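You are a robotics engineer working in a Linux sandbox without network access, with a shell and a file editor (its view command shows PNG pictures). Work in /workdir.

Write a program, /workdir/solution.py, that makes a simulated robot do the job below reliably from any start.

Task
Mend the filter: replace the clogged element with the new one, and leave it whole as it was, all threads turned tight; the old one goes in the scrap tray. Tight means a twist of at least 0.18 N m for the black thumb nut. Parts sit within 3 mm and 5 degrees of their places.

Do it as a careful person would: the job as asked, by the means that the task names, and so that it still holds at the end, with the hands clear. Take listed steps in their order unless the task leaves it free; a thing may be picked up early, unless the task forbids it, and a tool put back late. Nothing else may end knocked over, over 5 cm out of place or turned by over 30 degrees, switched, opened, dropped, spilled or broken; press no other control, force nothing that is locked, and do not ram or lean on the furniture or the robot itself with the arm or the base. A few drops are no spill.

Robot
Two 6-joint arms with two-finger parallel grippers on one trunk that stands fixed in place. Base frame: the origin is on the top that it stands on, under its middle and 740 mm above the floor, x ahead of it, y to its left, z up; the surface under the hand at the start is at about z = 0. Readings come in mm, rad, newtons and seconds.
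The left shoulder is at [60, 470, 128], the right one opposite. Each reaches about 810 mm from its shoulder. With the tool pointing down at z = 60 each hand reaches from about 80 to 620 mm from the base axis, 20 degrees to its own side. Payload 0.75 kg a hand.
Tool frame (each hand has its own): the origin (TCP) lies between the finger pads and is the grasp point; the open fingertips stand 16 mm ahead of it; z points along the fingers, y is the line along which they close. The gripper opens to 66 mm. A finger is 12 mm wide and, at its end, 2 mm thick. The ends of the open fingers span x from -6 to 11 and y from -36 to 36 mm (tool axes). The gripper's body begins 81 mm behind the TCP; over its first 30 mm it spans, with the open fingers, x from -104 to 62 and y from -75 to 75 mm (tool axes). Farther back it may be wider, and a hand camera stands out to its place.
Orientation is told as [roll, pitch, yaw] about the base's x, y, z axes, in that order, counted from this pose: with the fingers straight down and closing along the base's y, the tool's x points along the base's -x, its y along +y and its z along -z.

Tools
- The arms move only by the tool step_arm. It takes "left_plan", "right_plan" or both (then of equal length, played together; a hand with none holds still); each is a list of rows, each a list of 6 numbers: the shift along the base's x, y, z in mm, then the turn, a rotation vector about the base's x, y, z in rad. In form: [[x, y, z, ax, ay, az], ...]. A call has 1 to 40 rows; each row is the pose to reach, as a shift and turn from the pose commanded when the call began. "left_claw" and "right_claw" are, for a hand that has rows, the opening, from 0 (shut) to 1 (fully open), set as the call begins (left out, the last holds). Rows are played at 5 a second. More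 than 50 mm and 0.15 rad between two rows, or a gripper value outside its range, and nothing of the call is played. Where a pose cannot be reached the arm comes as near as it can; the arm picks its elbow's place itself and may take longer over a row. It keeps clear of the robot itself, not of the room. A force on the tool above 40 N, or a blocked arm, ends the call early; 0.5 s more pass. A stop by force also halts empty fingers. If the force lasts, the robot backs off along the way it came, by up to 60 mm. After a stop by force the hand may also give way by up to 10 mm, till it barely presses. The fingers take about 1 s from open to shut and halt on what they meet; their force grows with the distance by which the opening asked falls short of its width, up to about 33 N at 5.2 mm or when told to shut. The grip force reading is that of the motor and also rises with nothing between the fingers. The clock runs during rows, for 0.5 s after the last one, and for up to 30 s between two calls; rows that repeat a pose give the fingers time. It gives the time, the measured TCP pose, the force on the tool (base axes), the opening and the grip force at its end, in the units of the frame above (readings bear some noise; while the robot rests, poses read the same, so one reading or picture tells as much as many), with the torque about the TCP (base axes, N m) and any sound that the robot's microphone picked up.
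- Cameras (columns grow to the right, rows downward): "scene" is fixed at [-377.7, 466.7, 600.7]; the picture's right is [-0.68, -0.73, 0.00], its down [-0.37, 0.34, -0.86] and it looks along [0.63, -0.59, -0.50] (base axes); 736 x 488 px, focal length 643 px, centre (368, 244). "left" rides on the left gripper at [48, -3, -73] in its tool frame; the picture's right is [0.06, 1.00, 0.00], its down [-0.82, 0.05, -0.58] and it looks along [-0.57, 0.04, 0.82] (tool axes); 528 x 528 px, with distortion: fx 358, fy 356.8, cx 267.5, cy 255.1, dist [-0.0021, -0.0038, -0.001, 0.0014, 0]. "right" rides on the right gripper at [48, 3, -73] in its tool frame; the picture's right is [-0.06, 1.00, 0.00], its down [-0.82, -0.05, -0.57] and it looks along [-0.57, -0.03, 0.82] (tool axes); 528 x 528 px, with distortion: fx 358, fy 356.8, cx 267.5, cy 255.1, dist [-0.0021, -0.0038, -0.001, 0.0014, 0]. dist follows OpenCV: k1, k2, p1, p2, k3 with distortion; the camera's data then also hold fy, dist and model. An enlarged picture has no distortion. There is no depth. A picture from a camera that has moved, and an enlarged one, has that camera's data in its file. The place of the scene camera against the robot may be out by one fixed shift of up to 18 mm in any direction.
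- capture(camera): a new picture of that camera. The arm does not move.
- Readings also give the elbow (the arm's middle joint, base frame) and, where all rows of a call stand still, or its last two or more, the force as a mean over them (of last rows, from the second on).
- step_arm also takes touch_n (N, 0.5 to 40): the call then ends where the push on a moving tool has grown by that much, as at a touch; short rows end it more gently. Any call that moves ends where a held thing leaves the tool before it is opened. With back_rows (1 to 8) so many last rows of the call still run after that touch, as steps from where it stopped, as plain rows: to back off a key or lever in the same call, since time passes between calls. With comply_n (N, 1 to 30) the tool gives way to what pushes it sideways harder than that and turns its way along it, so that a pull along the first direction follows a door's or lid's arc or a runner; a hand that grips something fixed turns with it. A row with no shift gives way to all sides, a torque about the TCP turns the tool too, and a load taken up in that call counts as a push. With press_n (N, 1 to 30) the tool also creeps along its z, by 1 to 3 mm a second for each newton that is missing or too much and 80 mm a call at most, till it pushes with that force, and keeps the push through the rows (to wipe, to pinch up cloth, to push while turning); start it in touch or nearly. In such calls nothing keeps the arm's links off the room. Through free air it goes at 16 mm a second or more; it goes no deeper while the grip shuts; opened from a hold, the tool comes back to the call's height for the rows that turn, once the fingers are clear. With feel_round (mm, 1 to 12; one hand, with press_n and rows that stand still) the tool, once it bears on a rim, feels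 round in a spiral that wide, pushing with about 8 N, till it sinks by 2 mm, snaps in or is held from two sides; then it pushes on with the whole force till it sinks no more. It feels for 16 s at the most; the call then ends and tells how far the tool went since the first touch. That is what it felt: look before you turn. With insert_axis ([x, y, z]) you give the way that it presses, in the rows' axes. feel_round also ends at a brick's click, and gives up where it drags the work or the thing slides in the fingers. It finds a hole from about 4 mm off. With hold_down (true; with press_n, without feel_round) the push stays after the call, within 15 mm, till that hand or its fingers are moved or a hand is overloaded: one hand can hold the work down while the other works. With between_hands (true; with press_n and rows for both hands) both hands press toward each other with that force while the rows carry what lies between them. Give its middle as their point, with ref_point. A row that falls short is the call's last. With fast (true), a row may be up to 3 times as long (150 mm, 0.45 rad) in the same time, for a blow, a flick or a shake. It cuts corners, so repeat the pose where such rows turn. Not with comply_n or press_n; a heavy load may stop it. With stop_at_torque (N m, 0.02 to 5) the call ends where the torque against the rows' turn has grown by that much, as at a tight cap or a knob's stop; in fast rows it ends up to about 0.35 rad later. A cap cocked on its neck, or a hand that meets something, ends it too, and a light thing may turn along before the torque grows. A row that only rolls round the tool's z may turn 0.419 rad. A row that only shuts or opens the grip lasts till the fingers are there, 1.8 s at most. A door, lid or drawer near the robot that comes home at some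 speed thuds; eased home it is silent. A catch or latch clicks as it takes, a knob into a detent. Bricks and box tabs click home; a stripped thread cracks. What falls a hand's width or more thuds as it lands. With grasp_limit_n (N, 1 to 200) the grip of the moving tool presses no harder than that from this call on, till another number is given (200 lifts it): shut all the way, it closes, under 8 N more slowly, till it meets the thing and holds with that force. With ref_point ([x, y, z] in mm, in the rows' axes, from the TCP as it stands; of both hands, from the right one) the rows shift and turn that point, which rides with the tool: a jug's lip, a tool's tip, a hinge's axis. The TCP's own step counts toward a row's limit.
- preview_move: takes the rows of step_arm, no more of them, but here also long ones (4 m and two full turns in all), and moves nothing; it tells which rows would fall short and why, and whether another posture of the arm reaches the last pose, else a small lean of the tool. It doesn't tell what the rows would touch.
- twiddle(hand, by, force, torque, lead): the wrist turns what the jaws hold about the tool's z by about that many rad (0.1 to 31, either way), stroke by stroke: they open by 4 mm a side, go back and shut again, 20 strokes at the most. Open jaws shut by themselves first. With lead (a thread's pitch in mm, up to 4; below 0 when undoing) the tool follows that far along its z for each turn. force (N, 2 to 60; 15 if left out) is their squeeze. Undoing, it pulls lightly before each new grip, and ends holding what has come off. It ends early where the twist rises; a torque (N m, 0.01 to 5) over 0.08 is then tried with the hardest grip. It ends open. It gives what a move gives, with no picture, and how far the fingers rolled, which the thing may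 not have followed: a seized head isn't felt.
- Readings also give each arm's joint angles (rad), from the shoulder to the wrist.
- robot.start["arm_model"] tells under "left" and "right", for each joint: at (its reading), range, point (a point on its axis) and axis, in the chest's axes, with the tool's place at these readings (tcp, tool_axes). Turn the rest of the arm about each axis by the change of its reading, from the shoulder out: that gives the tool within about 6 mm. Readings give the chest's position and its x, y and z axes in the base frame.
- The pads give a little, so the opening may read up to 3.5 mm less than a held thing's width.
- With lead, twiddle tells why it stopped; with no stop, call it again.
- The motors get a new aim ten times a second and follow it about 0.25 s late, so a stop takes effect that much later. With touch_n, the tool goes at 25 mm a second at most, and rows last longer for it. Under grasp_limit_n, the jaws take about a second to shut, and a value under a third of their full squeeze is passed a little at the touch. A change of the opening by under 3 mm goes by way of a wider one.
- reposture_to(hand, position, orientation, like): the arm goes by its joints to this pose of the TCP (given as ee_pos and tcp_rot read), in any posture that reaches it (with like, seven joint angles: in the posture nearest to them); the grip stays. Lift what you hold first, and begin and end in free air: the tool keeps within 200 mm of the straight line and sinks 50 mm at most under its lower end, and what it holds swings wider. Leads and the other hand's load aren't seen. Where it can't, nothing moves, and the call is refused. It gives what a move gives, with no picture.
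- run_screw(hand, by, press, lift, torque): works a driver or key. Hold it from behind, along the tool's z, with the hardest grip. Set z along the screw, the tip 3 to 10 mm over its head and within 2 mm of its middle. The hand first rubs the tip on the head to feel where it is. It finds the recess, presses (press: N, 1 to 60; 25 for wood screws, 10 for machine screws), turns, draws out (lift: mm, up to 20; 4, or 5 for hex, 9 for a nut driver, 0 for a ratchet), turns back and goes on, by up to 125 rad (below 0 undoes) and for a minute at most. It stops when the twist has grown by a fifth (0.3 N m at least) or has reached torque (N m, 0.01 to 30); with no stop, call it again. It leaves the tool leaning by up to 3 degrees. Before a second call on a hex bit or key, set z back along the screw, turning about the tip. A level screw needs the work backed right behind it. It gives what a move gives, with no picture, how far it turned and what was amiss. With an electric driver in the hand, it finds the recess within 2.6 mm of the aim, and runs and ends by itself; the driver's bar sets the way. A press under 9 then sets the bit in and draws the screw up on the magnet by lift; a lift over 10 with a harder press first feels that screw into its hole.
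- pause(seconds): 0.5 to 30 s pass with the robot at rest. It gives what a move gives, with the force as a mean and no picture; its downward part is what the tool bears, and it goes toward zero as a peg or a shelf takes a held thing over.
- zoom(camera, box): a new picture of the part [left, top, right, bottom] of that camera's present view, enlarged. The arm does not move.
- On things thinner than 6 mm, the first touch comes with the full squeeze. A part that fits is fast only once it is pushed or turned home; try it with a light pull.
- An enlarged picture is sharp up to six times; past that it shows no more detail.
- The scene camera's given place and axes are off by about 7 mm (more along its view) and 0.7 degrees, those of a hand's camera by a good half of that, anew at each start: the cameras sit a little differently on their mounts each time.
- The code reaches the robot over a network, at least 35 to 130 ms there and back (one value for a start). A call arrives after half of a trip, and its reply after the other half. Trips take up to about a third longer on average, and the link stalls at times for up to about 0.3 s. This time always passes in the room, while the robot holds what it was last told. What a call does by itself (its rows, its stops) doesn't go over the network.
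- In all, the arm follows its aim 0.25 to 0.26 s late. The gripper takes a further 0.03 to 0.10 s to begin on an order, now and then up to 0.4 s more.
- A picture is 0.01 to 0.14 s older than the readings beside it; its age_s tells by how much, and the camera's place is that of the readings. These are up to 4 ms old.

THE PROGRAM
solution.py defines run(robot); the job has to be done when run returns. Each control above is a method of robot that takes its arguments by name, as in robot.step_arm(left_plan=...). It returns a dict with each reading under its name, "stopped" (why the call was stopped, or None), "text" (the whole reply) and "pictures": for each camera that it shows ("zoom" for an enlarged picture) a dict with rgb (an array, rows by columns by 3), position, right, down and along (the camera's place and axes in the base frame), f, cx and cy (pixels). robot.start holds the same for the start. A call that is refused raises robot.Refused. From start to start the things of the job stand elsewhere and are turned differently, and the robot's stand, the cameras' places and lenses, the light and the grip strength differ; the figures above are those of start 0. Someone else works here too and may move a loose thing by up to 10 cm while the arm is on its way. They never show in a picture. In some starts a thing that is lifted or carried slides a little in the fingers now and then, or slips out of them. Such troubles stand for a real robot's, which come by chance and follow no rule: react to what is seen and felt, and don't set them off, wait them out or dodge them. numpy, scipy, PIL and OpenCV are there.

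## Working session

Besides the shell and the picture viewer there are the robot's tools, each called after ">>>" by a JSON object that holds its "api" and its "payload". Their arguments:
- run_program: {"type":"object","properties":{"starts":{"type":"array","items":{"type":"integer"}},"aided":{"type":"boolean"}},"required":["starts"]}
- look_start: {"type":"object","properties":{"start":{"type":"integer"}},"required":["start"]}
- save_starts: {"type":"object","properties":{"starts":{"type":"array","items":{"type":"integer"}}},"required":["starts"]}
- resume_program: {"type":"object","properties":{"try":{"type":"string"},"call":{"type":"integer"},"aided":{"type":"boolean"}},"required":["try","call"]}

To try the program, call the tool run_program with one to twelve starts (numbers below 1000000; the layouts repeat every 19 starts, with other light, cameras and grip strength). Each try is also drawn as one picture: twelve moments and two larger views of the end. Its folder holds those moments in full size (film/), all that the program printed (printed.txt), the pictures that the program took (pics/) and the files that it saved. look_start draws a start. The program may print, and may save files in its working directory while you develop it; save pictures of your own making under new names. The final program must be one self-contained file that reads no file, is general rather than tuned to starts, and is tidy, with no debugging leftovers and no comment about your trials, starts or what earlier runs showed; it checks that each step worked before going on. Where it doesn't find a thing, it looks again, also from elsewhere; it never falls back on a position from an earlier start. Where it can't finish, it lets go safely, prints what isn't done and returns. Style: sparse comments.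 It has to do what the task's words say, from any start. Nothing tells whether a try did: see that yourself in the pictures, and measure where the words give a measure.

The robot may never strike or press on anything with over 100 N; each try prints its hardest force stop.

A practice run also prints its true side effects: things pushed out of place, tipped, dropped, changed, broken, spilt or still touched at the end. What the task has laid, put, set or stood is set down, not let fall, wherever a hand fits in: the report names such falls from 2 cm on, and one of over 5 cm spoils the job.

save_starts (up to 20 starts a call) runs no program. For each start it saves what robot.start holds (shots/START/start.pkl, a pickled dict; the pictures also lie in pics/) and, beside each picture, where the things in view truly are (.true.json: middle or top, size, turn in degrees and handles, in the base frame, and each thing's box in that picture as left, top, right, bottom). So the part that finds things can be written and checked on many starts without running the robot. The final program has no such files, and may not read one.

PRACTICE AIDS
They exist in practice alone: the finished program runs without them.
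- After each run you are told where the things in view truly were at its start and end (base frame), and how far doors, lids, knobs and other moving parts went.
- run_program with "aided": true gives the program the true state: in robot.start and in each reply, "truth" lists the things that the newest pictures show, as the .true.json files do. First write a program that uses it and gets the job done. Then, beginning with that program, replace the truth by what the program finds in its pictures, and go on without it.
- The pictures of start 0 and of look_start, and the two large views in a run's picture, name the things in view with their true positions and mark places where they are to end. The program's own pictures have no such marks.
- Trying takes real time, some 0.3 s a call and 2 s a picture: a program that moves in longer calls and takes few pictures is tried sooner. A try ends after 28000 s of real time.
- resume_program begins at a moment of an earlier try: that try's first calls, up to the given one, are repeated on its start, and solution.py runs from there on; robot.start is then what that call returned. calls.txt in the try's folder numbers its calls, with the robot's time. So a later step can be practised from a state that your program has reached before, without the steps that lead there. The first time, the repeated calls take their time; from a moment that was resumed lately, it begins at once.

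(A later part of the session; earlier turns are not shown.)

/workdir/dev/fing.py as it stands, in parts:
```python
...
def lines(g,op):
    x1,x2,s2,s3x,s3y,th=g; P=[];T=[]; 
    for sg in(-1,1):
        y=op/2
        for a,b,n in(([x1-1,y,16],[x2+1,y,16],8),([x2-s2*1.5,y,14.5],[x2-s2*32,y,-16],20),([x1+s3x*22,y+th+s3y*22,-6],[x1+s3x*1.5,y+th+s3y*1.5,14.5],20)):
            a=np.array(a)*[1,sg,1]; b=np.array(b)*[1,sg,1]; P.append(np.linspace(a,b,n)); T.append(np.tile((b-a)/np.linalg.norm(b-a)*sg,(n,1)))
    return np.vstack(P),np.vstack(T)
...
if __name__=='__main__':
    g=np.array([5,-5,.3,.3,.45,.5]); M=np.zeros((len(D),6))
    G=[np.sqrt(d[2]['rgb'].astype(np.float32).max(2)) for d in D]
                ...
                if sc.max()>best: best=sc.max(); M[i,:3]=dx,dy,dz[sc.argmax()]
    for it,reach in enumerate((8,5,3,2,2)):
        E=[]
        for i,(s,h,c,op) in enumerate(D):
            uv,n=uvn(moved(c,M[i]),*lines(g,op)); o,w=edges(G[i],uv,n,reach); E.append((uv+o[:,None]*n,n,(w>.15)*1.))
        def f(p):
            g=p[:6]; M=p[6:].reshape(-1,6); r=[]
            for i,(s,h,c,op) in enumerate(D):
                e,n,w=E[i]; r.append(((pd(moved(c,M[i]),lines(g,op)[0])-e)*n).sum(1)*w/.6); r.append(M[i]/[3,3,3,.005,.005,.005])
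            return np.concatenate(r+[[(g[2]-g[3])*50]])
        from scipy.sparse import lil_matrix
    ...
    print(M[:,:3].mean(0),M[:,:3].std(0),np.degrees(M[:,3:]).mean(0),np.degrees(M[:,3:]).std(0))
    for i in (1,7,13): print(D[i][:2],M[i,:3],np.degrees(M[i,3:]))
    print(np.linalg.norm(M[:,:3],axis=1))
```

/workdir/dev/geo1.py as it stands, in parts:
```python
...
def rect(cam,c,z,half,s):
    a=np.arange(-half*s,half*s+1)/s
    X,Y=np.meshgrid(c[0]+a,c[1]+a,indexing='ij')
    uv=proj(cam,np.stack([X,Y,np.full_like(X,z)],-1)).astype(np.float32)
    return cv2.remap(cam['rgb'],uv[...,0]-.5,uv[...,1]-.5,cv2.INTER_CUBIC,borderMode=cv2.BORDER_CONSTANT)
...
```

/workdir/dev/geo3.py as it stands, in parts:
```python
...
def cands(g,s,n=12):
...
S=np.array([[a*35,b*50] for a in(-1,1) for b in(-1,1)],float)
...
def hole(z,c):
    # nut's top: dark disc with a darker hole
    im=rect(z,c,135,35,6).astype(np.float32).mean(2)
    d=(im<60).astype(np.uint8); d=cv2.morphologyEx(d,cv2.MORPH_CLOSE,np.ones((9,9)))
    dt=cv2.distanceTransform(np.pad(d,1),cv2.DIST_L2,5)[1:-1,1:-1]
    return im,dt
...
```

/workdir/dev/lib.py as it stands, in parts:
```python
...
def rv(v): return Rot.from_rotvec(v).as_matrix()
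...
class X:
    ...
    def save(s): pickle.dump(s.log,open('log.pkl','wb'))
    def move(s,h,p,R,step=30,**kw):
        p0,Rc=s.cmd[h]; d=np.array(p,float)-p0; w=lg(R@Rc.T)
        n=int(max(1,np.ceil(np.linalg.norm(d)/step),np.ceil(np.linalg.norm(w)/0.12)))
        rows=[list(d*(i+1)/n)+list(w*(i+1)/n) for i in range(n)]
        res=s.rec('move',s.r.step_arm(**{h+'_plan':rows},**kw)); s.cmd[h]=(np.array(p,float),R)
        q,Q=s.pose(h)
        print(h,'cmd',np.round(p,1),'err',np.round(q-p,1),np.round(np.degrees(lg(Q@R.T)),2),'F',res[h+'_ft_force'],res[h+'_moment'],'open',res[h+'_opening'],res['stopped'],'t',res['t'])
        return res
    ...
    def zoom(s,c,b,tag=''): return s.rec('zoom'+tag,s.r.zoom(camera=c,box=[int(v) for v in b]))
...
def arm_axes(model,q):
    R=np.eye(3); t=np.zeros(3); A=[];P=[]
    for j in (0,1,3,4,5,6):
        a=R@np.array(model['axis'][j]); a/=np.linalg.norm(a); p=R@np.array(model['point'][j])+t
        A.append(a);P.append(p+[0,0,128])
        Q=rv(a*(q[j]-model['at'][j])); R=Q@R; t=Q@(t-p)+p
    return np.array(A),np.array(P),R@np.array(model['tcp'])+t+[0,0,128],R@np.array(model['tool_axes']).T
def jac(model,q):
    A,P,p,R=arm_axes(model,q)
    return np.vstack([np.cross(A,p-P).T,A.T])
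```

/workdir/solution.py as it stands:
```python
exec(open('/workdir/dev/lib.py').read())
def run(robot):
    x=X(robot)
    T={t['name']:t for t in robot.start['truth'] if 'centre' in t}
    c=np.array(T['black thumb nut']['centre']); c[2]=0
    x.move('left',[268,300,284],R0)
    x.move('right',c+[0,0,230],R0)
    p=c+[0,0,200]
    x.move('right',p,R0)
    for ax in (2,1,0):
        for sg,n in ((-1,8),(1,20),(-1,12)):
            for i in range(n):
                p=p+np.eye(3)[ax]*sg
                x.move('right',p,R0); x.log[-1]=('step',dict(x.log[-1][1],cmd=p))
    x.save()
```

View /workdir/pics/m.png

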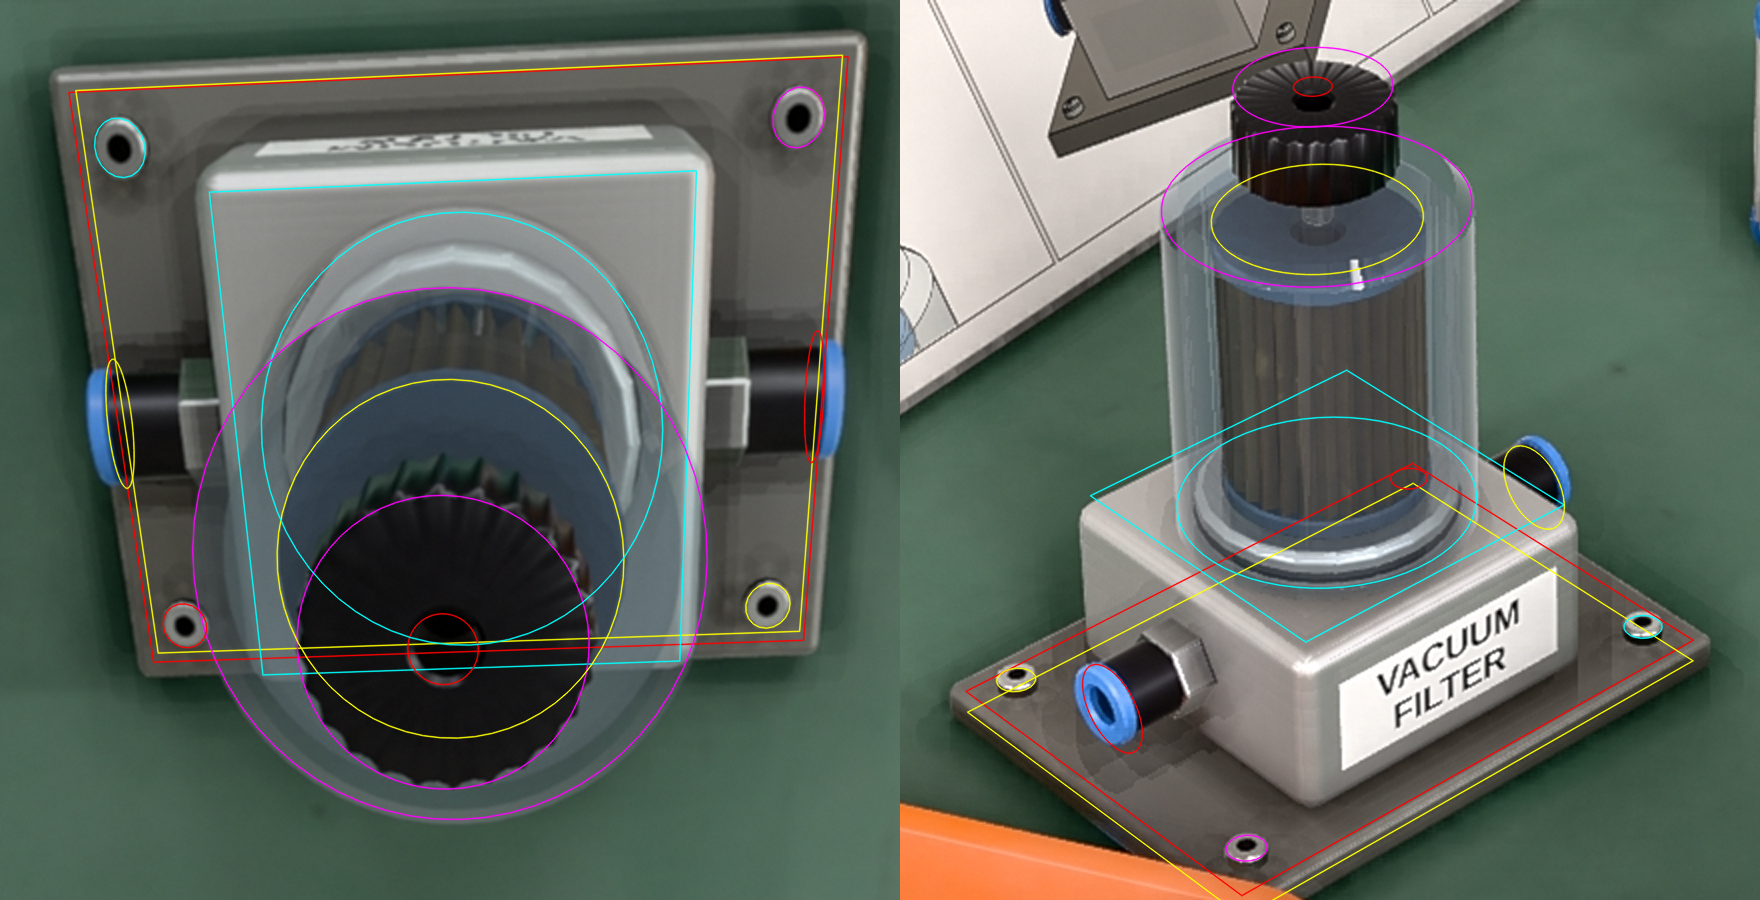

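```bash
cd /workdir; cat > dev/geo4.py <<'EOF'
import sys; sys.path.insert(0,'dev')
from geo3 import *
import geo1
np.set_printoptions(suppress=True,linewidth=200,precision=2)
def pd(c,P):
    d=np.asarray(P,float)-c['position']; z=d@c['along']; x=(d@c['right'])/z; y=(d@c['down'])/z
    k1,k2,p1,p2,k3=c.get('dist',[0]*5); r=x*x+y*y; g=1+r*(k1+r*(k2+r*k3))
    return np.stack([c['cx']+c['f']*(x*g+2*p1*x*y+p2*(r+2*x*x)),c['cy']+c.get('fy',c['f'])*(y*g+p1*(r+2*y*y)+2*p2*x*y)],-1)
geo1.proj=pd
NR=np.array([[-.06,.9982,0],[-.8166,-.0491,-.5752],[-.5742,-.0345,.818]]).T; NP=np.array([48,3,-73.])
for s,c,x0 in ((0,[205,-10,0],[-5.3,5.4,4.4,2.8,3.3,-2.7]),(3,[255,-110,0],[-3.4,4.9,-4.9,-.4,-1.3,1.35]),(6,[105,-10,0],[4.2,-5.6,-1,-1.1,-.5,-2.45])):
    c=np.array(c,float); M=pickle.load(open(f'shots/{s}/start.pkl','rb'))['arm_model']['right']
    L=pickle.load(open(f'runs/003_start{s}/log.pkl','rb')); O=[]
    for t,r in L[2:]:
        if t=='move': mv=r; continue
        z=list(r['pictures'].values())[0]
        R=np.c_[z['right'],z['down'],z['along']]@NR.T; p=z['position']-R@NP
        O.append([z,None,None,p,R,np.array(mv['right_joint angles']),t])
    O=O[:-2]
    def cam(o,x):
        z,ok,uv,p,R,q,t=o; dq=x[:6].copy(); A,P,_,_=arm_axes(M,q)
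        dq[1]+=x[12]*(np.hypot(*(P[4]-P[0])[:2])-450)/450; dq[2]+=x[13]*(np.hypot(*(P[4]-P[2])[:2])-280)/280
        w=jac(M,q)@dq; Q=rv(w[3:]); Rc=Q@R@rv(x[9:12])@R.T@np.c_[z['right'],z['down'],z['along']]
        return dict(z,position=p+w[:3]+Q@(z['position']-p+R@x[6:9]),right=Rc[:,0],down=Rc[:,1],along=Rc[:,2])
    x=np.r_[np.linalg.solve(jac(M,O[2][5]),np.r_[x0[:3],np.radians(x0[3:])]),np.zeros(10),8,1,1]
    for gate in (9,4,2):
        for o in O:
            z=cam(o,x); C=cands(rect(z,c,8,70,4).astype(np.float32).mean(2),4); P=C[:,:2]/4-70
            D=np.linalg.norm(S[:,None]-P[None],axis=2); k=D.argmin(1); o[1]=(D.min(1)<gate)&(C[k,2]>.75); o[2]=pd(z,np.c_[P[k]+c[:2],np.full(4,8)])
        def f(x):
            r=[(pd(cam(o,x),np.c_[S*x[17:19]+c[:2]+x[14:16],np.full(4,x[16])])-o[2])[o[1]].ravel()*(1 if o[6]=='zoom' else 2) for o in O]
            return np.concatenate(r+[x[:6]/.05*.3,x[6:9]/5*.3,x[9:12]/.007*.3,x[12:14]/.02*.3,x[14:16]/1,(x[16:17]-8)/1,(x[17:19]-1)*300])
        r=least_squares(f,x,loss='soft_l1',f_scale=.5,x_scale='jac',max_nfev=20); x=r.x
    print(s,'dq',np.degrees(x[:6]),'mount',x[6:9],np.degrees(x[9:12]),'flex',np.degrees(x[12:14]),x[14:].round(4).tolist(),'med',np.median(abs(r.fun)),np.percentile(abs(r.fun),90))
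    for o in O[25::2]: print('   ',o[1].sum(),(pd(cam(o,x),np.c_[S*x[17:19]+c[:2]+x[14:16],np.full(4,x[16])])-o[2])[o[1]].ravel())
EOF
python3 dev/geo4.py
```

```text
0 dq [ 0.  0.  0. -0.  0. -0.] mount [-0. -0.  0.] [0. 0. 0.] flex [0. 0.] [0.0, 0.0, 8.0, 1.0, 1.0] med 0.0 8.930487683933067e-20
    0 []
    0 []
    0 []
    0 []
    0 []
    0 []
    0 []
    0 []
    0 []
3 dq [ 0.29  1.09 -0.66 -0.86 -0.56 -1.08] mount [ 6.23  1.4  -0.8 ] [-0.15 -0.3   0.06] flex [-0.76  2.08] [-0.0489, 0.9441, 8.141, 0.9997, 1.0008] med 0.29455471104967046 0.7472360618608491
    4 [-0.65 -0.47 -0.65 -0.53 -0.98 -0.38 -0.5  -0.44]
    2 [ 0.01 -0.93  0.18 -0.37]
    2 [-0.24 -0.37  0.27  0.47]
    4 [-0.14  0.18 -0.55  0.19 -0.54 -0.02 -0.37  0.05]
    2 [ 0.    0.48 -0.2   0.72]
    1 [ 0.08 -0.19]
    4 [ 0.15  0.15  0.24  0.11 -0.21  0.34  0.25  0.19]
    4 [ 0.    0.38 -0.4  -0.01  0.03  0.29 -0.1   0.13]
    3 [-0.06 -0.66  0.18 -0.46  0.35 -0.06]
6 dq [ 0.13  0.2  -0.88 -1.27  1.89  2.46] mount [-0.06  0.03  2.34] [0.02 0.32 0.06] flex [1.32 0.33] [0.0818, 0.0877, 8.0581, 1.0058, 1.001] med 0.4206825718775349 1.5941369362233786
    2 [-1.35  0.24 -1.02  0.23]
    0 []
    0 []
    0 []
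    2 [-0.27  0.43 -0.98  0.88]
    2 [ 0.39 -0.46 -0.04 -0.71]
    2 [-0.74  0.36 -0.56 -0.05]
    0 []
    0 []
```

```bash
cd /workdir; python3 - <<'EOF'
s=open('dev/geo4.py').read()
s=s.replace("geo1.proj=pd","""geo1.proj=pd
def cands(g,s,n=16):
    R=int(np.ceil(3.3*s)); yy,xx=np.mgrid[-R:R+1,-R:R+1]; r=np.hypot(xx,yy)/s
    w=(r<3.3).astype(np.float32); w/=w.sum(); t=np.interp(r,[1.4,2.2],[0,1]).astype(np.float32); t-=(t*w).sum(); t/=np.sqrt((t*t*w).sum())
    F=lambda a,k:cv2.filter2D(a,-1,k)
    m=F(g,t*w)/np.sqrt(np.maximum(F(g*g,w)-F(g,w)**2,0)+9)
    pk=(m==ni.maximum_filter(m,7))&(m>0.55); pk[[0,-1]]=0; pk[:,[0,-1]]=0
    v,u=np.nonzero(pk); o=np.argsort(-m[v,u])[:n]; out=[]
    for i in o:
        a,b=u[i],v[i]
        du=.5*(m[b,a-1]-m[b,a+1])/(m[b,a-1]-2*m[b,a]+m[b,a+1]); dv=.5*(m[b-1,a]-m[b+1,a])/(m[b-1,a]-2*m[b,a]+m[b+1,a])
        out.append((b+dv,a+du,m[b,a]))
    return np.array(out+[(0,0,0)]).reshape(-1,3)
""")
open('dev/geo4.py','w').write(s)
EOF
python3 dev/geo4.py
```

```text
0 dq [ 0.  0.  0. -0.  0. -0.] mount [ 0. -0.  0.] [-0.  0.  0.] flex [0. 0.] [0.0, 0.0, 8.0, 1.0, 1.0] med 1.8820013296806486e-20 3.66120063343615e-12
    0 []
    0 []
    0 []
    0 []
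    0 []
    0 []
    0 []
    0 []
    0 []
3 dq [ 0.3   0.79 -0.3  -0.88 -0.82 -1.06] mount [ 5.99  2.49 -0.7 ] [ 0.1  -0.23  0.07] flex [-0.6   2.03] [0.0277, 0.6741, 8.2414, 0.999, 1.0014] med 0.30884603688310364 0.788403315134156
    4 [-0.66 -0.33 -0.92 -0.35 -1.03 -0.26 -0.52 -0.37]
    2 [-0.09 -0.8   0.08 -0.46]
    2 [-0.19 -0.37  0.19  0.25]
    4 [-0.03  0.38 -0.71  0.41 -0.59  0.12 -0.35  0.11]
    2 [-0.03  0.52 -0.29  0.77]
    2 [ 0.34 -0.77 -0.12 -0.04]
    4 [ 0.21  0.34 -0.06  0.32 -0.22  0.43  0.18  0.27]
    4 [-0.06  0.46 -0.61  0.08 -0.12  0.35 -0.06  0.15]
    3 [ 0.09 -0.55  0.01 -0.37  0.24  0.03]
6 dq [-0.5   0.61 -0.63 -0.6   1.54  1.8 ] mount [ 1.49 -2.82 -2.23] [-0.57  0.03  0.14] flex [3.49 0.35] [0.0819, 0.106, 8.0776, 1.0034, 1.0008] med 0.38568185450009196 1.8150124639214156
    3 [-0.48 -0.18 -0.94 -0.05 -0.32  0.29]
    0 []
    0 []
    2 [-1.23 -0.22 -1.08 -0.03]
    2 [ 0.05  0.47 -0.46  0.63]
    2 [ 0.41 -0.35 -0.26 -0.56]
    3 [ 0.28  0.01 -0.61 -0.39  0.26  0.14]
    0 []
    0 []
```

```bash
cd /workdir; sed -i 's/^    for gate in (9,4,2):/    z=cam(O[3],x); C=cands(rect(z,c,8,70,4).astype(np.float32).mean(2),4); print(np.c_[C[:5,:2]\/4-70,C[:5,2]].round(2).tolist(),np.degrees(x[:6]))\n    for gate in (9,4,2):/' dev/geo4.py; python3 dev/geo4.py | grep -v '^    '
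```

```text
[[34.95, 49.92, 0.96], [-35.02, 49.91, 0.94], [-34.99, -50.16, 0.94], [34.92, -50.02, 0.92], [44.93, -45.99, 0.64]] [-0.87 -0.49 -0.07  4.04 -1.11  2.1 ]
0 dq [ 0.  0.  0. -0.  0. -0.] mount [ 0. -0.  0.] [-0.  0.  0.] flex [0. 0.] [0.0, 0.0, 8.0, 1.0, 1.0] med 1.8820013296806486e-20 3.66120063343615e-12
[[35.22, 49.79, 0.99], [-34.72, 49.8, 0.98], [35.23, -50.16, 0.97], [-34.68, -50.3, 0.97], [45.39, -53.76, 0.68]] [ 1.39  0.4   0.4  -1.34 -1.05  0.11]
3 dq [ 0.3   0.79 -0.3  -0.88 -0.82 -1.06] mount [ 5.99  2.49 -0.7 ] [ 0.1  -0.23  0.07] flex [-0.6   2.03] [0.0277, 0.6741, 8.2414, 0.999, 1.0014] med 0.30884603688310364 0.788403315134156
[[34.8, 49.83, 0.99], [-35.11, 49.78, 0.98], [-35.03, -50.13, 0.97], [34.83, -50.14, 0.92], [45.08, -41.87, 0.66]] [-0.34 -0.36  0.75 -0.57  0.65  2.09]
6 dq [-0.5   0.61 -0.63 -0.6   1.54  1.8 ] mount [ 1.49 -2.82 -2.23] [-0.57  0.03  0.14] flex [3.49 0.35] [0.0819, 0.106, 8.0776, 1.0034, 1.0008] med 0.38568185450009196 1.8150124639214156
```

```bash
cd /workdir; cat >> dev/lib.py <<'EOF'
def gn(f,x,x0,sig,scale=1.,it=6):
    x=np.array(x,float); sig=np.asarray(sig,float)
    for _ in range(it):
        r=f(x); J=np.array([(f(x+np.eye(len(x))[i]*sig[i]*1e-3)-r)*1e3 for i in range(len(x))]).T
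        w=1/(scale**2+r**2)
        x=x+sig*np.linalg.solve(J.T@(J*w[:,None])+np.eye(len(x)),-J.T@(w*r)-(x-x0)/sig)
    return x,f(x)
EOF
python3 - <<'EOF'
s=open('/workdir/dev/geo4.py').read()
a=s.index("            return np.concatenate(r+"); b=s.index("    print(s,'dq'")
s=s[:a]+"""            return np.concatenate(r)
        x,res=gn(f,x,np.r_[np.zeros(16),8,1,1],[.04]*6+[4]*3+[.007]*3+[.03]*2+[.01,.01,2,.003,.003],.6,4)
"""+s[b:].replace('r.fun','res')
s=s.replace("; print(np.c_[C[:5,:2]/4-70,C[:5,2]].round(2).tolist(),np.degrees(x[:6]))","")
s=s.replace("for o in O[25::2]","for o in O[25::4]+O[24:30:2]")
open('/workdir/dev/geo4.py','w').write(s)
EOF
python3 dev/geo4.py
```

```text
0 dq [-1.06  0.02 -0.11  4.2  -0.57  1.97] mount [ 2.25  2.23 -5.81] [-0.5  -0.61  0.  ] flex [ 0.58 -0.4 ] [0.0001, 0.0005, 10.9552, 0.9963, 0.9977] med 0.26893231711108 0.7464640143504369
    4 [ 0.74 -0.01  0.86 -0.26  0.59 -0.19  0.93 -0.01]
    2 [ 0.18  0.49 -0.19 -0.16]
    3 [ 0.53 -0.13  0.07  0.12  0.16 -0.14]
    4 [-0.09  0.31  0.04  0.31 -0.14  0.11  0.15  0.42]
    3 [ 0.34  3.16 -0.32  2.79  0.41  2.24]
    4 [ 0.39  0.12  0.28 -0.09  0.34  0.01  0.45  0.06]
    3 [ 0.21 -0.19  0.14 -0.27  0.17 -0.12]
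    2 [-0.11  0.29 -0.21 -0.22]
3 dq [ 0.27  0.63 -0.1  -0.9  -0.86 -0.98] mount [ 5.74  2.53 -0.9 ] [ 0.13 -0.18 -0.03] flex [-0.26  1.67] [0.0, 0.0002, 9.0201, 0.9984, 1.0007] med 0.31380192962866715 0.8129869615724546
    4 [-0.69 -0.36 -0.93 -0.37 -1.07 -0.24 -0.51 -0.35]
    2 [-0.16 -0.34  0.18  0.11]
    2 [-0.01  0.57 -0.24  0.79]
    4 [ 0.19  0.3  -0.08  0.33 -0.25  0.45  0.2   0.28]
    3 [ 0.18 -0.38 -0.18 -0.18  0.26 -0.01]
    4 [-0.21 -0.24 -0.3  -0.22 -0.37 -0.03 -0.02 -0.16]
    2 [-0.05 -0.5   0.04 -0.43]
    2 [-0.    0.05 -0.03  0.16]
6 dq [-0.6   0.81 -0.   -0.53  1.07  1.81] mount [ 2.08 -1.73 -8.33] [-0.38 -0.05  0.1 ] flex [ 2.62 -0.58] [-0.0001, 0.0002, 10.4251, 1.0008, 1.0013] med 0.5388116746936191 3.175640473509873
    4 [ 0.18  0.04  0.7  -0.31  0.37  0.07  0.8   0.45]
    3 [ 0.07 -0.43  0.83 -0.22  0.17 -0.44]
    2 [-0.1   0.18  0.06 -0.34]
    4 [ 0.89  0.38  0.95 -0.47  0.93  0.01  0.79  0.53]
    2 [ 0.2   5.06 -0.41 -0.02]
    4 [0.27 1.85 0.38 1.63 0.18 1.54 0.27 1.97]
    2 [-0.17  0.46 -0.05 -0.19]
    3 [ 0.27 -0.53  0.15 -0.13  0.21 -1.17]
```

```bash
cd /workdir; python3 - <<'EOF'
s=open('dev/fing.py').read()
s=s.replace("[x2-s2*32,y,-16]","[x2-s2*24,y,-8]").replace("[x1+s3x*22,y+th+s3y*22,-6]","[x1+s3x*18,y+th+s3y*18,-2]")
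s=s.replace("g=np.array([5,-5,.3,.3,.45,.5])","g=np.array([9.5,-1,.167,0.05,.6,0.])").replace("[(g[2]-g[3])*50]","[(g[3]-.05)*500]").replace("[3,3,3,.005,.005,.005]","[3,3,4,.002,.002,.002]")
s=s.replace("for i in (1,7,13)","for i in (1,7,13)").replace("(8,5,3,2,2)","(8,5,3,2,2,2)").replace("loss='soft_l1',","").replace("(w>.15)*1.","(w>.15)/np.sqrt(1+(o/(reach/3))**2)")
open('dev/fing.py','w').write(s)
EOF
python3 dev/fing.py | tail -12
```

```text
[10.025, -1.046, 0.171, 0.052, 0.794, -1.804] 0.31845491486920297
[11.04, -1.078, 0.17, 0.055, 0.906, -5.617] 0.2313120816177416
[11.408, -1.062, 0.17, 0.053, 0.943, -7.291] 0.17586085431183276
[11.475, -1.057, 0.17, 0.052, 0.957, -7.611] 0.15434699962997564
[11.57, -1.047, 0.171, 0.052, 0.963, -7.967] 0.15341639639538138
[11.619, -1.034, 0.171, 0.052, 0.967, -8.156] 0.14833744272736815
[-0.01 -0.27  0.17] [3.51 2.4  4.  ] [ 0.02  0.   -0.  ] [0.15 0.03 0.2 ]
(0, 'right') [ 0.45  4.14 -4.45] [-0.29 -0.02  0.22]
(3, 'right') [ 4.52  2.17 -0.73] [-0.07 -0.01 -0.05]
(6, 'right') [ 1.52 -1.55 -2.91] [-0.09  0.03  0.04]
[ 1.96  6.09  5.84  8.06  3.42  4.78  1.55  5.07  6.72  7.68  5.46  4.    4.69  3.63  1.96 11.32  6.09  6.63  9.66  5.45  4.13  2.38  4.51  9.36  5.53  3.53  4.74  4.74  8.72  2.21  7.38  3.77  4.16
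  2.08  3.83  4.88  5.96 10.6 ]
```

```bash
cd /workdir; cat > dev/core.py <<'EOF'
import itertools

import cv2
import numpy as np
from scipy import ndimage
from scipy.spatial.transform import Rotation

UP = np.array([0.0, 0.0, 1.0])
DOWN = np.diag([-1.0, 1.0, -1.0])
SCREWS = np.array([[x, y, 8.5] for x in (-35, 35) for y in (-50, 50)])


class Trouble(Exception):
    pass


def turn(vector):
    return Rotation.from_rotvec(vector).as_matrix()


def turn_of(matrix):
    return Rotation.from_matrix(matrix).as_rotvec()


def norm(v):
    return np.linalg.norm(v, axis=-1)


def unit(v):
    return v / np.maximum(norm(v), 1e-9)[..., None]


def pointing_down(yaw):
    return turn(UP * yaw) @ DOWN


def robust_fit(residual, x, prior, sigma, scale, steps=3):
    """Gauss-Newton with a Cauchy loss on the residuals and a Gaussian prior on x."""
    x, sigma, eye = np.array(x, float), np.asarray(sigma, float), np.eye(len(x))
    for _ in range(steps):
        r = residual(x)
        jac = np.array([(residual(x + e * sigma * 1e-3) - r) * 1e3 for e in eye]).T
        weight = 1 / (scale ** 2 + r ** 2)
        x += sigma * np.linalg.solve(jac.T @ (jac * weight[:, None]) + eye,
                                     -jac.T @ (weight * r) - (x - prior) / sigma)
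    return x


class View:
    """A picture with its camera; pixel centres lie at half-integers."""

    def __init__(self, picture, position=None, axes=None):
        self.picture, self.rgb = picture, picture["rgb"]
        self.position = np.array(picture["position"], float) if position is None else position
        self.axes = np.c_[picture["right"], picture["down"], picture["along"]] if axes is None else axes
        self.focal = np.array([picture["f"], picture.get("fy", picture["f"])])
        self.centre = np.array([picture["cx"], picture["cy"]])
        self.size = np.array(self.rgb.shape[1::-1])

    def moved(self, shift, rotation, pivot):
        return View(self.picture, pivot + shift + rotation @ (self.position - pivot), rotation @ self.axes)

    def project(self, points):
        local = (np.asarray(points, float) - self.position) @ self.axes
        x, y = (local[..., i] / np.maximum(local[..., 2], 1.0) for i in (0, 1))
        k1, k2, p1, p2 = self.picture.get("dist", np.zeros(4))[:4]
        r = np.minimum(x * x + y * y, 2.0)
        gain = 1 + r * (k1 + r * k2)
        return self.centre + self.focal * np.stack([x * gain + 2 * p1 * x * y + p2 * (r + 2 * x * x),
                                                    y * gain + 2 * p2 * x * y + p1 * (r + 2 * y * y)], -1)

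    def on_level(self, pixels, z):
        xy = (np.asarray(pixels, float) - self.centre) / self.focal
        ray = np.concatenate([xy, np.ones_like(xy[..., :1])], -1) @ self.axes.T
        return self.position + ray * ((z - self.position[2]) / np.minimum(ray[..., 2:], -1e-3))

    def shows(self, pixels, margin=2):
        return np.all((pixels > margin) & (pixels < self.size - margin), -1)

    def plan(self, centre, half, step):
        """The picture laid flat on the level of centre: rows run along x, columns along y."""
        a = np.arange(-half, half + step / 2, step)
        grid = centre + np.stack(np.meshgrid(a, a, [0.0], indexing="ij"), -1)[:, :, 0]
        uv = (self.project(grid) - 0.5).astype(np.float32)
        return cv2.remap(self.rgb, uv, None, cv2.INTER_LINEAR).astype(np.float32), grid


def sample(image, pixels):
    return ndimage.map_coordinates(image, [pixels[..., 1] - 0.5, pixels[..., 0] - 0.5], order=1, mode="nearest")


def normals(view, points, tangents):
    pixels = view.project(points)
    along = unit(view.project(points + 0.1 * tangents) - pixels)
    return pixels, np.c_[-along[:, 1], along[:, 0]]


def find_edges(image, pixels, outward, reach):
    """Offset and steepness of the sharpest rise of the image along each normal."""
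    steps = np.arange(-reach - 3, reach + 3.01, 0.5)
    profile = sample(image, pixels[:, None] + steps[None, :, None] * outward[:, None])
    slope = 2 * ndimage.gaussian_filter1d(profile, 1.8, order=1, axis=1)[:, 5:-5]
    steps = steps[5:-5]
    best = (slope * (1 - 0.4 * (steps / reach) ** 2))[:, 1:-1].argmax(1) + 1
    a, b, c = (slope[np.arange(len(best)), best + i] for i in (-1, 0, 1))
    return steps[best] + 0.5 * np.clip(0.5 * (a - c) / np.minimum(a - 2 * b + c, -1e-9), -1, 1), b


def finger_outline(opening):
    y = opening / 2
    points, tangents = [], []
    for side in ([1, -1, 1], [1, 1, 1]):
        for a, b, n in (([8.9, y, 16], [0.6, y, 16], 10), ([-0.65, y, 14.5], [-4.4, y, -8], 16),
                        ([14.3, y + 5.3, -2], [10.3, y + 0.55, 14.5], 16)):
            points.append(np.linspace(a, b, n) * side)
            tangents.append(np.tile(unit(np.subtract(b, a) * side) * side[1], (n, 1)))
    return np.vstack(points), np.vstack(tangents)


def find_mount(view, opening):
    """How far a hand camera (view in tool axes) truly sits from its given place, by the open fingers."""
    image = np.sqrt(view.rgb.max(2).astype(np.float32))
    points, tangents = finger_outline(opening)
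    _, outward = normals(view, points, tangents)
    span = np.arange(-12, 12.1, 1.0)
    shifts = np.array(list(itertools.product(span, span, span[::2])))
    pixels = view.project(points - shifts[:, None])
    soft = cv2.GaussianBlur(image, (0, 0), 1.5)
    contrast = np.clip(sample(soft, pixels + 3 * outward) - sample(soft, pixels - 3 * outward), -1.5, 1.5)
    mount = shifts[contrast.mean(1).argmax()]
    for reach in (5, 3, 2):
        pixels, outward = normals(view, points - mount, tangents)
        offset, strength = find_edges(image, pixels, outward, reach)
        found, good = pixels + offset[:, None] * outward, strength > 0.2
        mount = robust_fit(lambda m: ((view.project(points - m) - found) * outward).sum(1)[good],
                           mount, 0.0, [4, 4, 5], 0.5)
    return mount, np.mean(good & (abs(offset) < 1.2))


def screw_spots(view, centre, half):
    """Places on the plate's level that look like a bright ring round a dark hole."""
    step = 0.25
    plan, grid = view.plan(centre + UP * SCREWS[0, 2], half, step)
    grey = plan.mean(2)
    r = np.hypot(*np.mgrid[-14:15, -14:15]) * step
    window = ((r < 3.3) / np.sum(r < 3.3)).astype(np.float32)
    ring = np.interp(r, [1.4, 2.2], [0, 1]).astype(np.float32)
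    ring -= (ring * window).sum()
    ring /= np.sqrt((ring ** 2 * window).sum())
    spread = cv2.filter2D(grey ** 2, -1, window) - cv2.filter2D(grey, -1, window) ** 2
    match = cv2.filter2D(grey, -1, ring * window) / np.sqrt(np.maximum(spread, 0) + 9)
    peaks = np.argwhere(((match == ndimage.maximum_filter(match, 9)) & (match > 0.7))[1:-1, 1:-1]) + 1
    spots = []
    for i, j in peaks[np.argsort(-match[tuple(peaks.T)])[:14]]:
        fine = [0.5 * (a - c) / min(a - 2 * b + c, -1e-9) for a, b, c in (match[i - 1:i + 2, j], match[i, j - 1:j + 2])]
        spots.append([*(grid[i, j, :2] + step * np.array(fine)), match[i, j]])
    return np.array(spots).reshape(-1, 3)


def match_screws(spots, centre):
    """The spots that make up the plate's screw pattern: its middle, its yaw, and a spot (or -1) for each screw."""
    seen, model = spots[:, 0] + 1j * spots[:, 1], SCREWS[:, 0] + 1j * SCREWS[:, 1]
    best, found = 0.0, None
    for (i, j), (a, b) in itertools.product(itertools.permutations(range(len(seen)), 2),
                                            itertools.combinations(range(4), 2)):
        spin = (seen[j] - seen[i]) / (model[b] - model[a])
        if abs(abs(spin) - 1) > 0.12 or spin.real < 0:
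            continue
        placed = (model - model[a]) * spin + seen[i]
        gaps = abs(placed[:, None] - seen)
        index = np.where(gaps.min(1) < 4, gaps.argmin(1), -1)
        score = spots[index[index >= 0], 2].sum() - abs(placed.mean() - complex(*centre[:2])) / 100
        if score > best:
            best, found = score, (np.array([placed.mean().real, placed.mean().imag, 0]), np.angle(spin), index)
    return found


class Arm:
    """One arm. Poses are true ones: the readings, corrected by joint offsets that its camera has measured."""

    def __init__(self, rig, side):
        self.rig, self.side = rig, side
        model = rig.robot.start["arm_model"][side]
        self.used = [j for j, axis in enumerate(model["axis"]) if np.any(axis)]
        chest = np.array(rig.state["chest position"])
        self.axes = unit(np.array(model["axis"])[self.used])
        self.pivots = np.array(model["point"])[self.used] + chest
        self.zero, self.limits = np.array(model["at"])[self.used], np.array(model["range"])[self.used]
        self.tcp = np.array(model["tcp"]) + chest
        self.tool = Rotation.from_matrix(np.array(model["tool_axes"]).T).as_matrix()
        self.offsets, self.mount = np.zeros(6), np.zeros(3)
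        self.band = np.array([3.0, 12.0, 10.0, 4.0, 4.5, 3.0]) * 1e-3
        self.slack = np.zeros(6)

    def read(self, name):
        return np.array(self.rig.state[f"{self.side}_{name}"], float)

    def chain(self, q):
        rotation, shift, axes, pivots = np.eye(3), np.zeros(3), [], []
        for axis, pivot, own in zip(self.axes, self.pivots, turn(self.axes * (q - self.zero)[:, None])):
            axes.append(rotation @ axis)
            pivots.append(rotation @ pivot + shift)
            shift = shift + rotation @ (pivot - own @ pivot)
            rotation = rotation @ own
        tcp = rotation @ self.tcp + shift
        return tcp, rotation @ self.tool, np.vstack([np.cross(axes, tcp - np.array(pivots)).T, np.transpose(axes)])

    def solve(self, position, rotation, q):
        """Joint angles for a pose, from q on; None where it is out of reach."""
        scale = np.array([1, 1, 1, 200, 200, 200])
        for _ in range(40):
            p, r, jac = self.chain(q)
            error = np.r_[position - p, turn_of(rotation @ r.T)] * scale
            if norm(error) < 0.02:
                return q
            jac = jac * scale[:, None]
            step = np.linalg.solve(jac.T @ jac + 20 * np.eye(6), jac.T @ error)
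            q = q + step * min(1.0, 0.4 / abs(step).max())
        return None

    def joints(self):
        rough = self.read("joint angles")[self.used]
        rotation = Rotation.from_euler("xyz", self.read("tcp_rot")).as_matrix() @ DOWN
        fine = self.solve(self.read("ee_pos"), rotation, rough)
        return rough if fine is None else fine

    def pose(self):
        return self.chain(self.joints() + self.offsets)[:2]

    def call(self, name="step_arm", **arguments):
        return self.rig.call(name, **arguments)

    def go(self, position, rotation=None, pace=25.0, **options):
        """A straight move, with each joint's dead band taken up beforehand."""
        start = self.joints()
        p0, r0 = self.pose()
        spin = np.zeros(3) if rotation is None else turn_of(rotation @ r0.T)
        count = int(min(39, np.ceil(1.5 * max(norm(position - p0) / pace, norm(spin) / 0.09, 0.1))))
        aim_p, aim_r, _ = self.chain(start + self.slack)
        q, slack, rows = start + self.offsets, self.slack, []
        for t in np.linspace(0, 1, count + 1)[1:]:
            t = t * t * (3 - 2 * t)
            new = self.solve(p0 + t * (position - p0), turn(t * spin) @ r0, q)
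            if new is None:
                raise Trouble("out of reach")
            slack = np.where(abs(new - q) > 6e-4, self.band * np.sign(new - q), slack)
            q = new
            p, r, _ = self.chain(q - self.offsets + slack)
            rows.append([*(p - aim_p), *turn_of(r @ aim_r.T)])
        reply = self.call(**{f"{self.side}_plan": np.round(rows, 4).tolist()}, **options)
        self.slack = np.clip(q - self.offsets + slack - self.joints(), -self.band, self.band)
        return reply

    def settle(self, position, rotation, tolerance=0.4, tries=6, **options):
        for i in range(tries):
            self.go(position, rotation, **options)
            p, r = self.pose()
            miss, tilt = p - position, norm(turn_of(r @ rotation.T))
            log('   settle', i, miss.round(2), round(np.degrees(tilt), 2), (self.slack * 1e3).round(1))
            if norm(miss * [1, 1, 0.4]) < tolerance and tilt < 0.02 * tolerance:
                return True
        return False

    def claw(self, opening, rows=5, **options):
        return self.call(**{f"{self.side}_plan": [[0.0] * 6] * rows, f"{self.side}_claw": opening}, **options)

    def corrected(self, picture):
        q = self.joints()
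        (p, r, _), (true_p, true_r, _) = self.chain(q), self.chain(q + self.offsets)
        return View(picture).moved(true_p - p + true_r @ self.mount, true_r @ r.T, p)

    def look(self, points=None, margin=12):
        """A picture of the hand's camera, enlarged round the points if any are given."""
        if points is None:
            return self.corrected(self.rig.picture(self.side))
        p, r = self.pose()
        nominal = self.rig.robot.start["pictures"][self.side]
        view = View(nominal, p + r @ (self.eye.position + self.mount), r @ self.eye.axes)
        return self.corrected(self.rig.picture(self.side, view, points, margin))

    def calibrate_mount(self):
        picture = self.rig.picture(self.side)
        p, r, _ = self.chain(self.joints())
        self.eye = View(picture).moved(-p, r.T, p)
        self.mount, share = find_mount(self.eye, float(self.read("opening")))
        log('mount', self.side, self.mount.round(2), share)
        return share > 0.6


class Rig:
    def __init__(self, robot):
        self.robot, self.state = robot, robot.start

    def call(self, name, **arguments):
        self.state = getattr(self.robot, name)(**arguments)
        return self.state

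    def picture(self, camera, view=None, points=None, margin=12):
        if view is None:
            return self.robot.capture(camera=camera)["pictures"][camera]
        pixels = view.project(points)
        low, high = pixels.min(0) - margin, pixels.max(0) + margin
        half = view.size / 2 * np.clip(((high - low) / view.size).max(), 1 / 6, 1)
        middle = np.clip((low + high) / 2, half, view.size - half)
        box = np.r_[middle - half, middle + half].round().astype(int).tolist()
        return self.robot.zoom(camera=camera, box=box)["pictures"]["zoom"]
EOF
cat > dev/hooks.py <<'EOF'
import pickle as _pk, numpy as _np
_np.set_printoptions(suppress=True,linewidth=200,precision=2)
LOG=[]
def log(*a): print(*a,flush=True)
def keep(tag,**k): LOG.append((tag,k))
class Proxy:
    def __init__(s,r): s._r=r; s.start=r.start; s.Refused=r.Refused; s.n=0; s.last=r.start
    def __getattr__(s,name):
        def f(**k):
            res=getattr(s._r,name)(**k); s.n+=1
            if 'left_ee_pos' in res: s.last=res
            if 'truth' in res: s.truth=res['truth']
            LOG.append((name,dict(n=s.n,args=k,res=res)))
            if name not in('capture','zoom','step_arm','preview_move') or res.get('stopped') or any(a in k for a in('press_n','touch_n','comply_n')):
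                extra=[l for l in res['text'].split('\n') if not l.startswith(('left_','right_','chest','t:','left joints','right joints'))]
                h=k.get('hand') or ('left' if 'left_plan' in k else 'right')
                print(f'#{s.n}',name,{a:b for a,b in k.items() if 'plan' not in a},'->',res.get('stopped'),extra,res.get(h+'_ee_pos'),res.get(h+'_ft_force'),res.get(h+'_moment'),res.get(h+'_opening'),flush=True)
            return res
        return f
def dump(): _pk.dump(LOG,open('log.pkl','wb'))
EOF
cat > dev/exp1.py <<'EOF'
def locate(arm,c,yaw,first=False):
    pts=c+SCREWS@turn(UP*yaw).T
    v=arm.look(np.vstack([pts,c+UP*135]),45 if first else 14)
    spots=screw_spots(v,c,90); mid,yw,idx=match_screws(spots,c)
    ok=idx>=0; uv=v.project(np.c_[spots[idx,:2],SCREWS[:,2]])
    p,r,J=arm.chain(arm.joints()+arm.offsets)
    def res(d):
        w=J@d; return (v.moved(w[:3],turn(w[3:]),p).project(pts)-uv)[ok].ravel()
    d=np.zeros(6)
    for sc in (20,3,.4): d=robust_fit(res,d,0.,[.05 if first else .005]*6,sc)
    arm.offsets=arm.offsets+d; w=J@d
    log('locate',ok.sum(),w[:3],np.degrees(w[3:]),abs(res(d)).max().round(2))
    keep('view',view=v.moved(w[:3],turn(w[3:]),p).__dict__,c=c,pose=arm.pose())
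def main(robot):
    rig=Rig(robot); R=Arm(rig,'right'); L=Arm(rig,'left')
    T={t['name']:t for t in robot.start['truth'] if 'centre' in t}
    c=np.array(T['black thumb nut']['centre']); c[2]=0
    L.go(np.array([268,300,300.]),DOWN)
    R.go(c+[0,0,250],DOWN); R.calibrate_mount()
    locate(R,c,0,True)
    R.settle(c+[0,0,200],DOWN); locate(R,c,0)
    R.settle(c+[0,0,165],DOWN); locate(R,c,0)
    R.settle(c+[0,0,136],DOWN); R.look()
    rig.picture('scene',View(robot.start['pictures']['scene']),np.array([c+UP*100,c+UP*170]),20)
    R.claw(0.0,8); log('gripped',R.pose()[0]-c,R.read('opening'),R.read('gripper_force'))
    R.look(); rig.picture('scene',View(robot.start['pictures']['scene']),np.array([c+UP*100,c+UP*170]),20)
    for i in range(4):
        r=R.call('twiddle',hand='right',by=-20,force=25,lead=-1.0,torque=0.6)
        log(R.pose()[0]-c,[t for t in r.get('truth',[]) if 'nut' in t['name']])
        R.look(); log([t for t in robot.truth if 'nut' in t['name']])
        if R.read('opening')<32: break
    rig.picture('scene',View(robot.start['pictures']['scene']),np.array([c+UP*100,c+UP*170]),20)
EOF
cat > dev/mk.sh <<'EOF'
#!/bin/bash
# builds a development solution.py from the hooks and the given parts
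cd /workdir; cat dev/hooks.py "$@" > solution.py
cat >> solution.py <<'EOT'

def run(robot):
    try: main(Proxy(robot))
    finally: dump()
EOT
EOF
chmod +x dev/mk.sh; dev/mk.sh dev/core.py dev/exp1.py
```

```text
(no output)
```

>>> {"api": "run_program", "payload": {"starts": [0], "aided": true}}

```text
start 0: the program ran to its end; ended at 231 s after 32 calls; force stops 0; side effects: vf nut is still touched; picture: runs/005_start0/film.png
truly, at the start (base frame, mm): element middle [258.0, -204.0, 28.0], turned 82.0 degrees; clear filter bowl middle [205.0, -10.0, 80.0], turned -90.0 degrees; black thumb nut middle [205.0, -10.0, 126.0], turned -90.0 degrees; clogged element middle [205.0, -10.0, 79.0], turned -90.0 degrees; scrap tray top [161.0, 153.0, 4.0], turned -62.0 degrees; filter leaflet middle [457.0, -102.0, 133.0], turned -79.0 degrees; scrap tray middle [161.0, 153.0, 18.0], turned -62.0 degrees
truly, at the end (base frame, mm): element middle [258.0, -204.0, 28.0], turned 82.0 degrees; clear filter bowl middle [205.0, -10.0, 80.0], turned 88.0 degrees; black thumb nut middle [205.0, -10.0, 127.0], turned -146.0 degrees; clogged element middle [205.0, -10.0, 79.0], turned -90.0 degrees; scrap tray top [161.0, 153.0, 4.0], turned -62.0 degrees; scrap tray middle [161.0, 153.0, 18.0], turned -62.0 degrees; filter leaflet middle [457.0, -102.0, 133.0], turned -79.0 degrees
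 0.33 [ -2.7  12.  -10.    4.    4.5  -0.3]
   settle 4 [-0.83 -0.56  1.73] 0.41 [ -2.1  12.  -10.   -0.5   4.5  -1.3]
   settle 5 [ 0.2   0.84 -0.21] 0.1 [-2.   8.5 -5.1 -4.   3.4  3. ]
locate 4 [ 0.39  0.17 -0.38] [ 0.04  0.02 -0.03] 0.61
   settle 0 [ 0.28 -1.28 -1.77] 0.52 [ -0.7 -12.    8.8  -3.9  -4.5   3. ]
   settle 1 [0.5  0.41 0.86] 0.4 [  2.9  -9.1 -10.   -2.    0.8   0.4]
   settle 2 [-1.28  1.75  3.3 ] 0.83 [ 3.  12.  -4.4 -4.   4.5  2.3]
   settle 3 [-0.62 -0.7  -0.66] 0.18 [ 2.  12.   4.7 -3.5  4.5 -0.7]
   settle 4 [ 0.4   0.01 -1.09] 0.38 [-3.   7.5 -6.4  0.1  0.6 -3. ]
   settle 5 [-0.    0.11 -1.05] 0.26 [ -3.  -12.   10.    4.   -4.5  -3. ]
locate 4 [ 0.18 -0.07  0.17] [ 0.05  0.02 -0.03] 0.56
   settle 0 [-0.75 -1.17  0.27] 0.18 [-2.7 12.   4.4  1.5 -4.5 -1.3]
   settle 1 [-0.23 -0.2  -0.43] 0.26 [ -2.9  12.  -10.   -4.    4.    3. ]
gripped [  0.4    1.19 135.19] 27.7 33.3
#26 twiddle {'hand': 'right', 'by': -20, 'force': 25, 'lead': -1.0, 'torque': 0.6} -> None ['fingers rolled: -8.639', 'strokes: 7'] [210.0, -13.8, 137.6] [0.0, 1.1, -1.2] [0.11, -0.01, 0.0] 65.0
[ -0.28  -1.08 137.04] [{'name': 'black thumb nut', 'centre': [205.0, -10.0, 127.0], 'size': [29.0, 29.0, 19.0], 'yaw': 47.0, 'tilt': 0, 'foot_top_z': [117.0, 136.0]}]
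[{'name': 'black thumb nut', 'centre': [205.0, -10.0, 127.0], 'size': [29.0, 29.0, 19.0], 'yaw': 47.0, 'tilt': 0, 'foot_top_z': [117.0, 136.0]}]
#28 twiddle {'hand': 'right', 'by': -20, 'force': 25, 'lead': -1.0, 'torque': 0.6} -> None ['fingers rolled: -2.81', 'strokes: 4'] [211.4, -11.5, 129.9] [-0.8, -2.7, 0.3] [0.03, 0.02, -0.01] 66.0
[  1.14   1.19 129.22] [{'name': 'black thumb nut', 'centre': [205.0, -10.0, 127.0], 'size': [29.0, 29.0, 19.0], 'yaw': -147.0, 'tilt': 0, 'foot_top_z': [118.0, 137.0]}]
[{'name': 'black thumb nut', 'centre': [205.0, -10.0, 127.0], 'size': [29.0, 29.0, 19.0], 'yaw': -147.0, 'tilt': 0, 'foot_top_z': [118.0, 137.0]}]
#30 twiddle {'hand': 'right', 'by': -20, 'force': 25, 'lead': -1.0, 'torque': 0.6} -> the grip shut on nothing ['fingers rolled: -2.967', 'strokes: 2', 'stopped: the grip shut on nothing'] [211.2, -11.1, 133.4] [-1.7, -7.5, -0.5] [0.17, -0.21, 0.0] 28.2
[  0.94   1.6  132.63] [{'name': 'black thumb nut', 'centre': [205.0, -10.0, 127.0], 'size': [29.0, 29.0, 19.0], 'yaw': -146.0, 'tilt': 0, 'foot_top_z': [118.0, 137.0]}]
[{'name': 'black thumb nut', 'centre': [205.0, -10.0, 127.0], 'size': [29.0, 29.0, 19.0], 'yaw': -146.0, 'tilt': 0, 'foot_top_z': [118.0, 137.0]}]
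```

```bash
cd /workdir; d=runs/005_start0; head -14 $d/printed.txt; tail -12 $d/calls.txt; ls $d/pics/*.png | tr '\n' ' '; cat > dev/mont.py <<'EOF'
import sys
from PIL import Image
cols=int(sys.argv[1]); size=int(sys.argv[2]); ims=[Image.open(f).convert('RGB') for f in sys.argv[3:]]
W=Image.new('RGB',(size*cols,size*((len(ims)+cols-1)//cols)))
for k,i in enumerate(ims):
    m=min(i.size); i=i.crop(((i.width-m)//2,0,(i.width+m)//2,m)).resize((size,size),Image.LANCZOS); W.paste(i,((k%cols)*size,(k//cols)*size))
W.save('/workdir/pics/m.png')
EOF
python3 dev/mont.py 4 380 $(ls $d/pics/*.png | tail -8)
```

```text
mount right [ 1.32  4.17 -4.15] 0.6904761904761905
locate 4 [-5.05  3.49  0.27] [ 2.12  2.9  -1.95] 0.25
   settle 0 [-0.32  0.31 -4.08] 0.55 [  1.  -12.    8.3  -1.3  -4.5  -3. ]
   settle 1 [-0.4   1.44  1.52] 0.39 [ -3.  -12.   -2.6   2.7  -4.5  -0.4]
   settle 2 [ 0.37 -0.18  1.47] 0.5 [-2.9 -4.9  3.5 -2.2  3.4  2.7]
   settle 3 [ 0.46 -1.38  0.82] 0.33 [ -2.7  12.  -10.    4.    4.5  -0.3]
   settle 4 [-0.83 -0.56  1.73] 0.41 [ -2.1  12.  -10.   -0.5   4.5  -1.3]
   settle 5 [ 0.2   0.84 -0.21] 0.1 [-2.   8.5 -5.1 -4.   3.4  3. ]
locate 4 [ 0.39  0.17 -0.38] [ 0.04  0.02 -0.03] 0.61
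   settle 0 [ 0.28 -1.28 -1.77] 0.52 [ -0.7 -12.    8.8  -3.9  -4.5   3. ]
   settle 1 [0.5  0.41 0.86] 0.4 [  2.9  -9.1 -10.   -2.    0.8   0.4]
   settle 2 [-1.28  1.75  3.3 ] 0.83 [ 3.  12.  -4.4 -4.   4.5  2.3]
   settle 3 [-0.62 -0.7  -0.66] 0.18 [ 2.  12.   4.7 -3.5  4.5 -0.7]
   settle 4 [ 0.4   0.01 -1.09] 0.38 [-3.   7.5 -6.4  0.1  0.6 -3. ]
21 18.8 s capture
22 18.9 s zoom
23 21.6 s step_arm
24 21.7 s capture
25 21.7 s zoom
26 99.3 s twiddle
27 99.3 s capture
28 172.9 s twiddle
29 172.9 s capture
30 230.6 s twiddle
31 230.6 s capture
32 230.7 s zoom
runs/005_start0/pics/000_left.png runs/005_start0/pics/000_right.png runs/005_start0/pics/000_scene.png runs/005_start0/pics/004_right.png runs/005_start0/pics/005_zoom.png runs/005_start0/pics/013_zoom.png runs/005_start0/pics/021_zoom.png runs/005_start0/pics/024_right.png runs/005_start0/pics/025_zoom.png runs/005_start0/pics/027_right.png runs/005_start0/pics/028_zoom.png runs/005_start0/pics/031_right.png runs/005_start0/pics/034_right.png runs/005_start0/pics/037_right.png runs/005_start0/pics/038_zoom.png 
```

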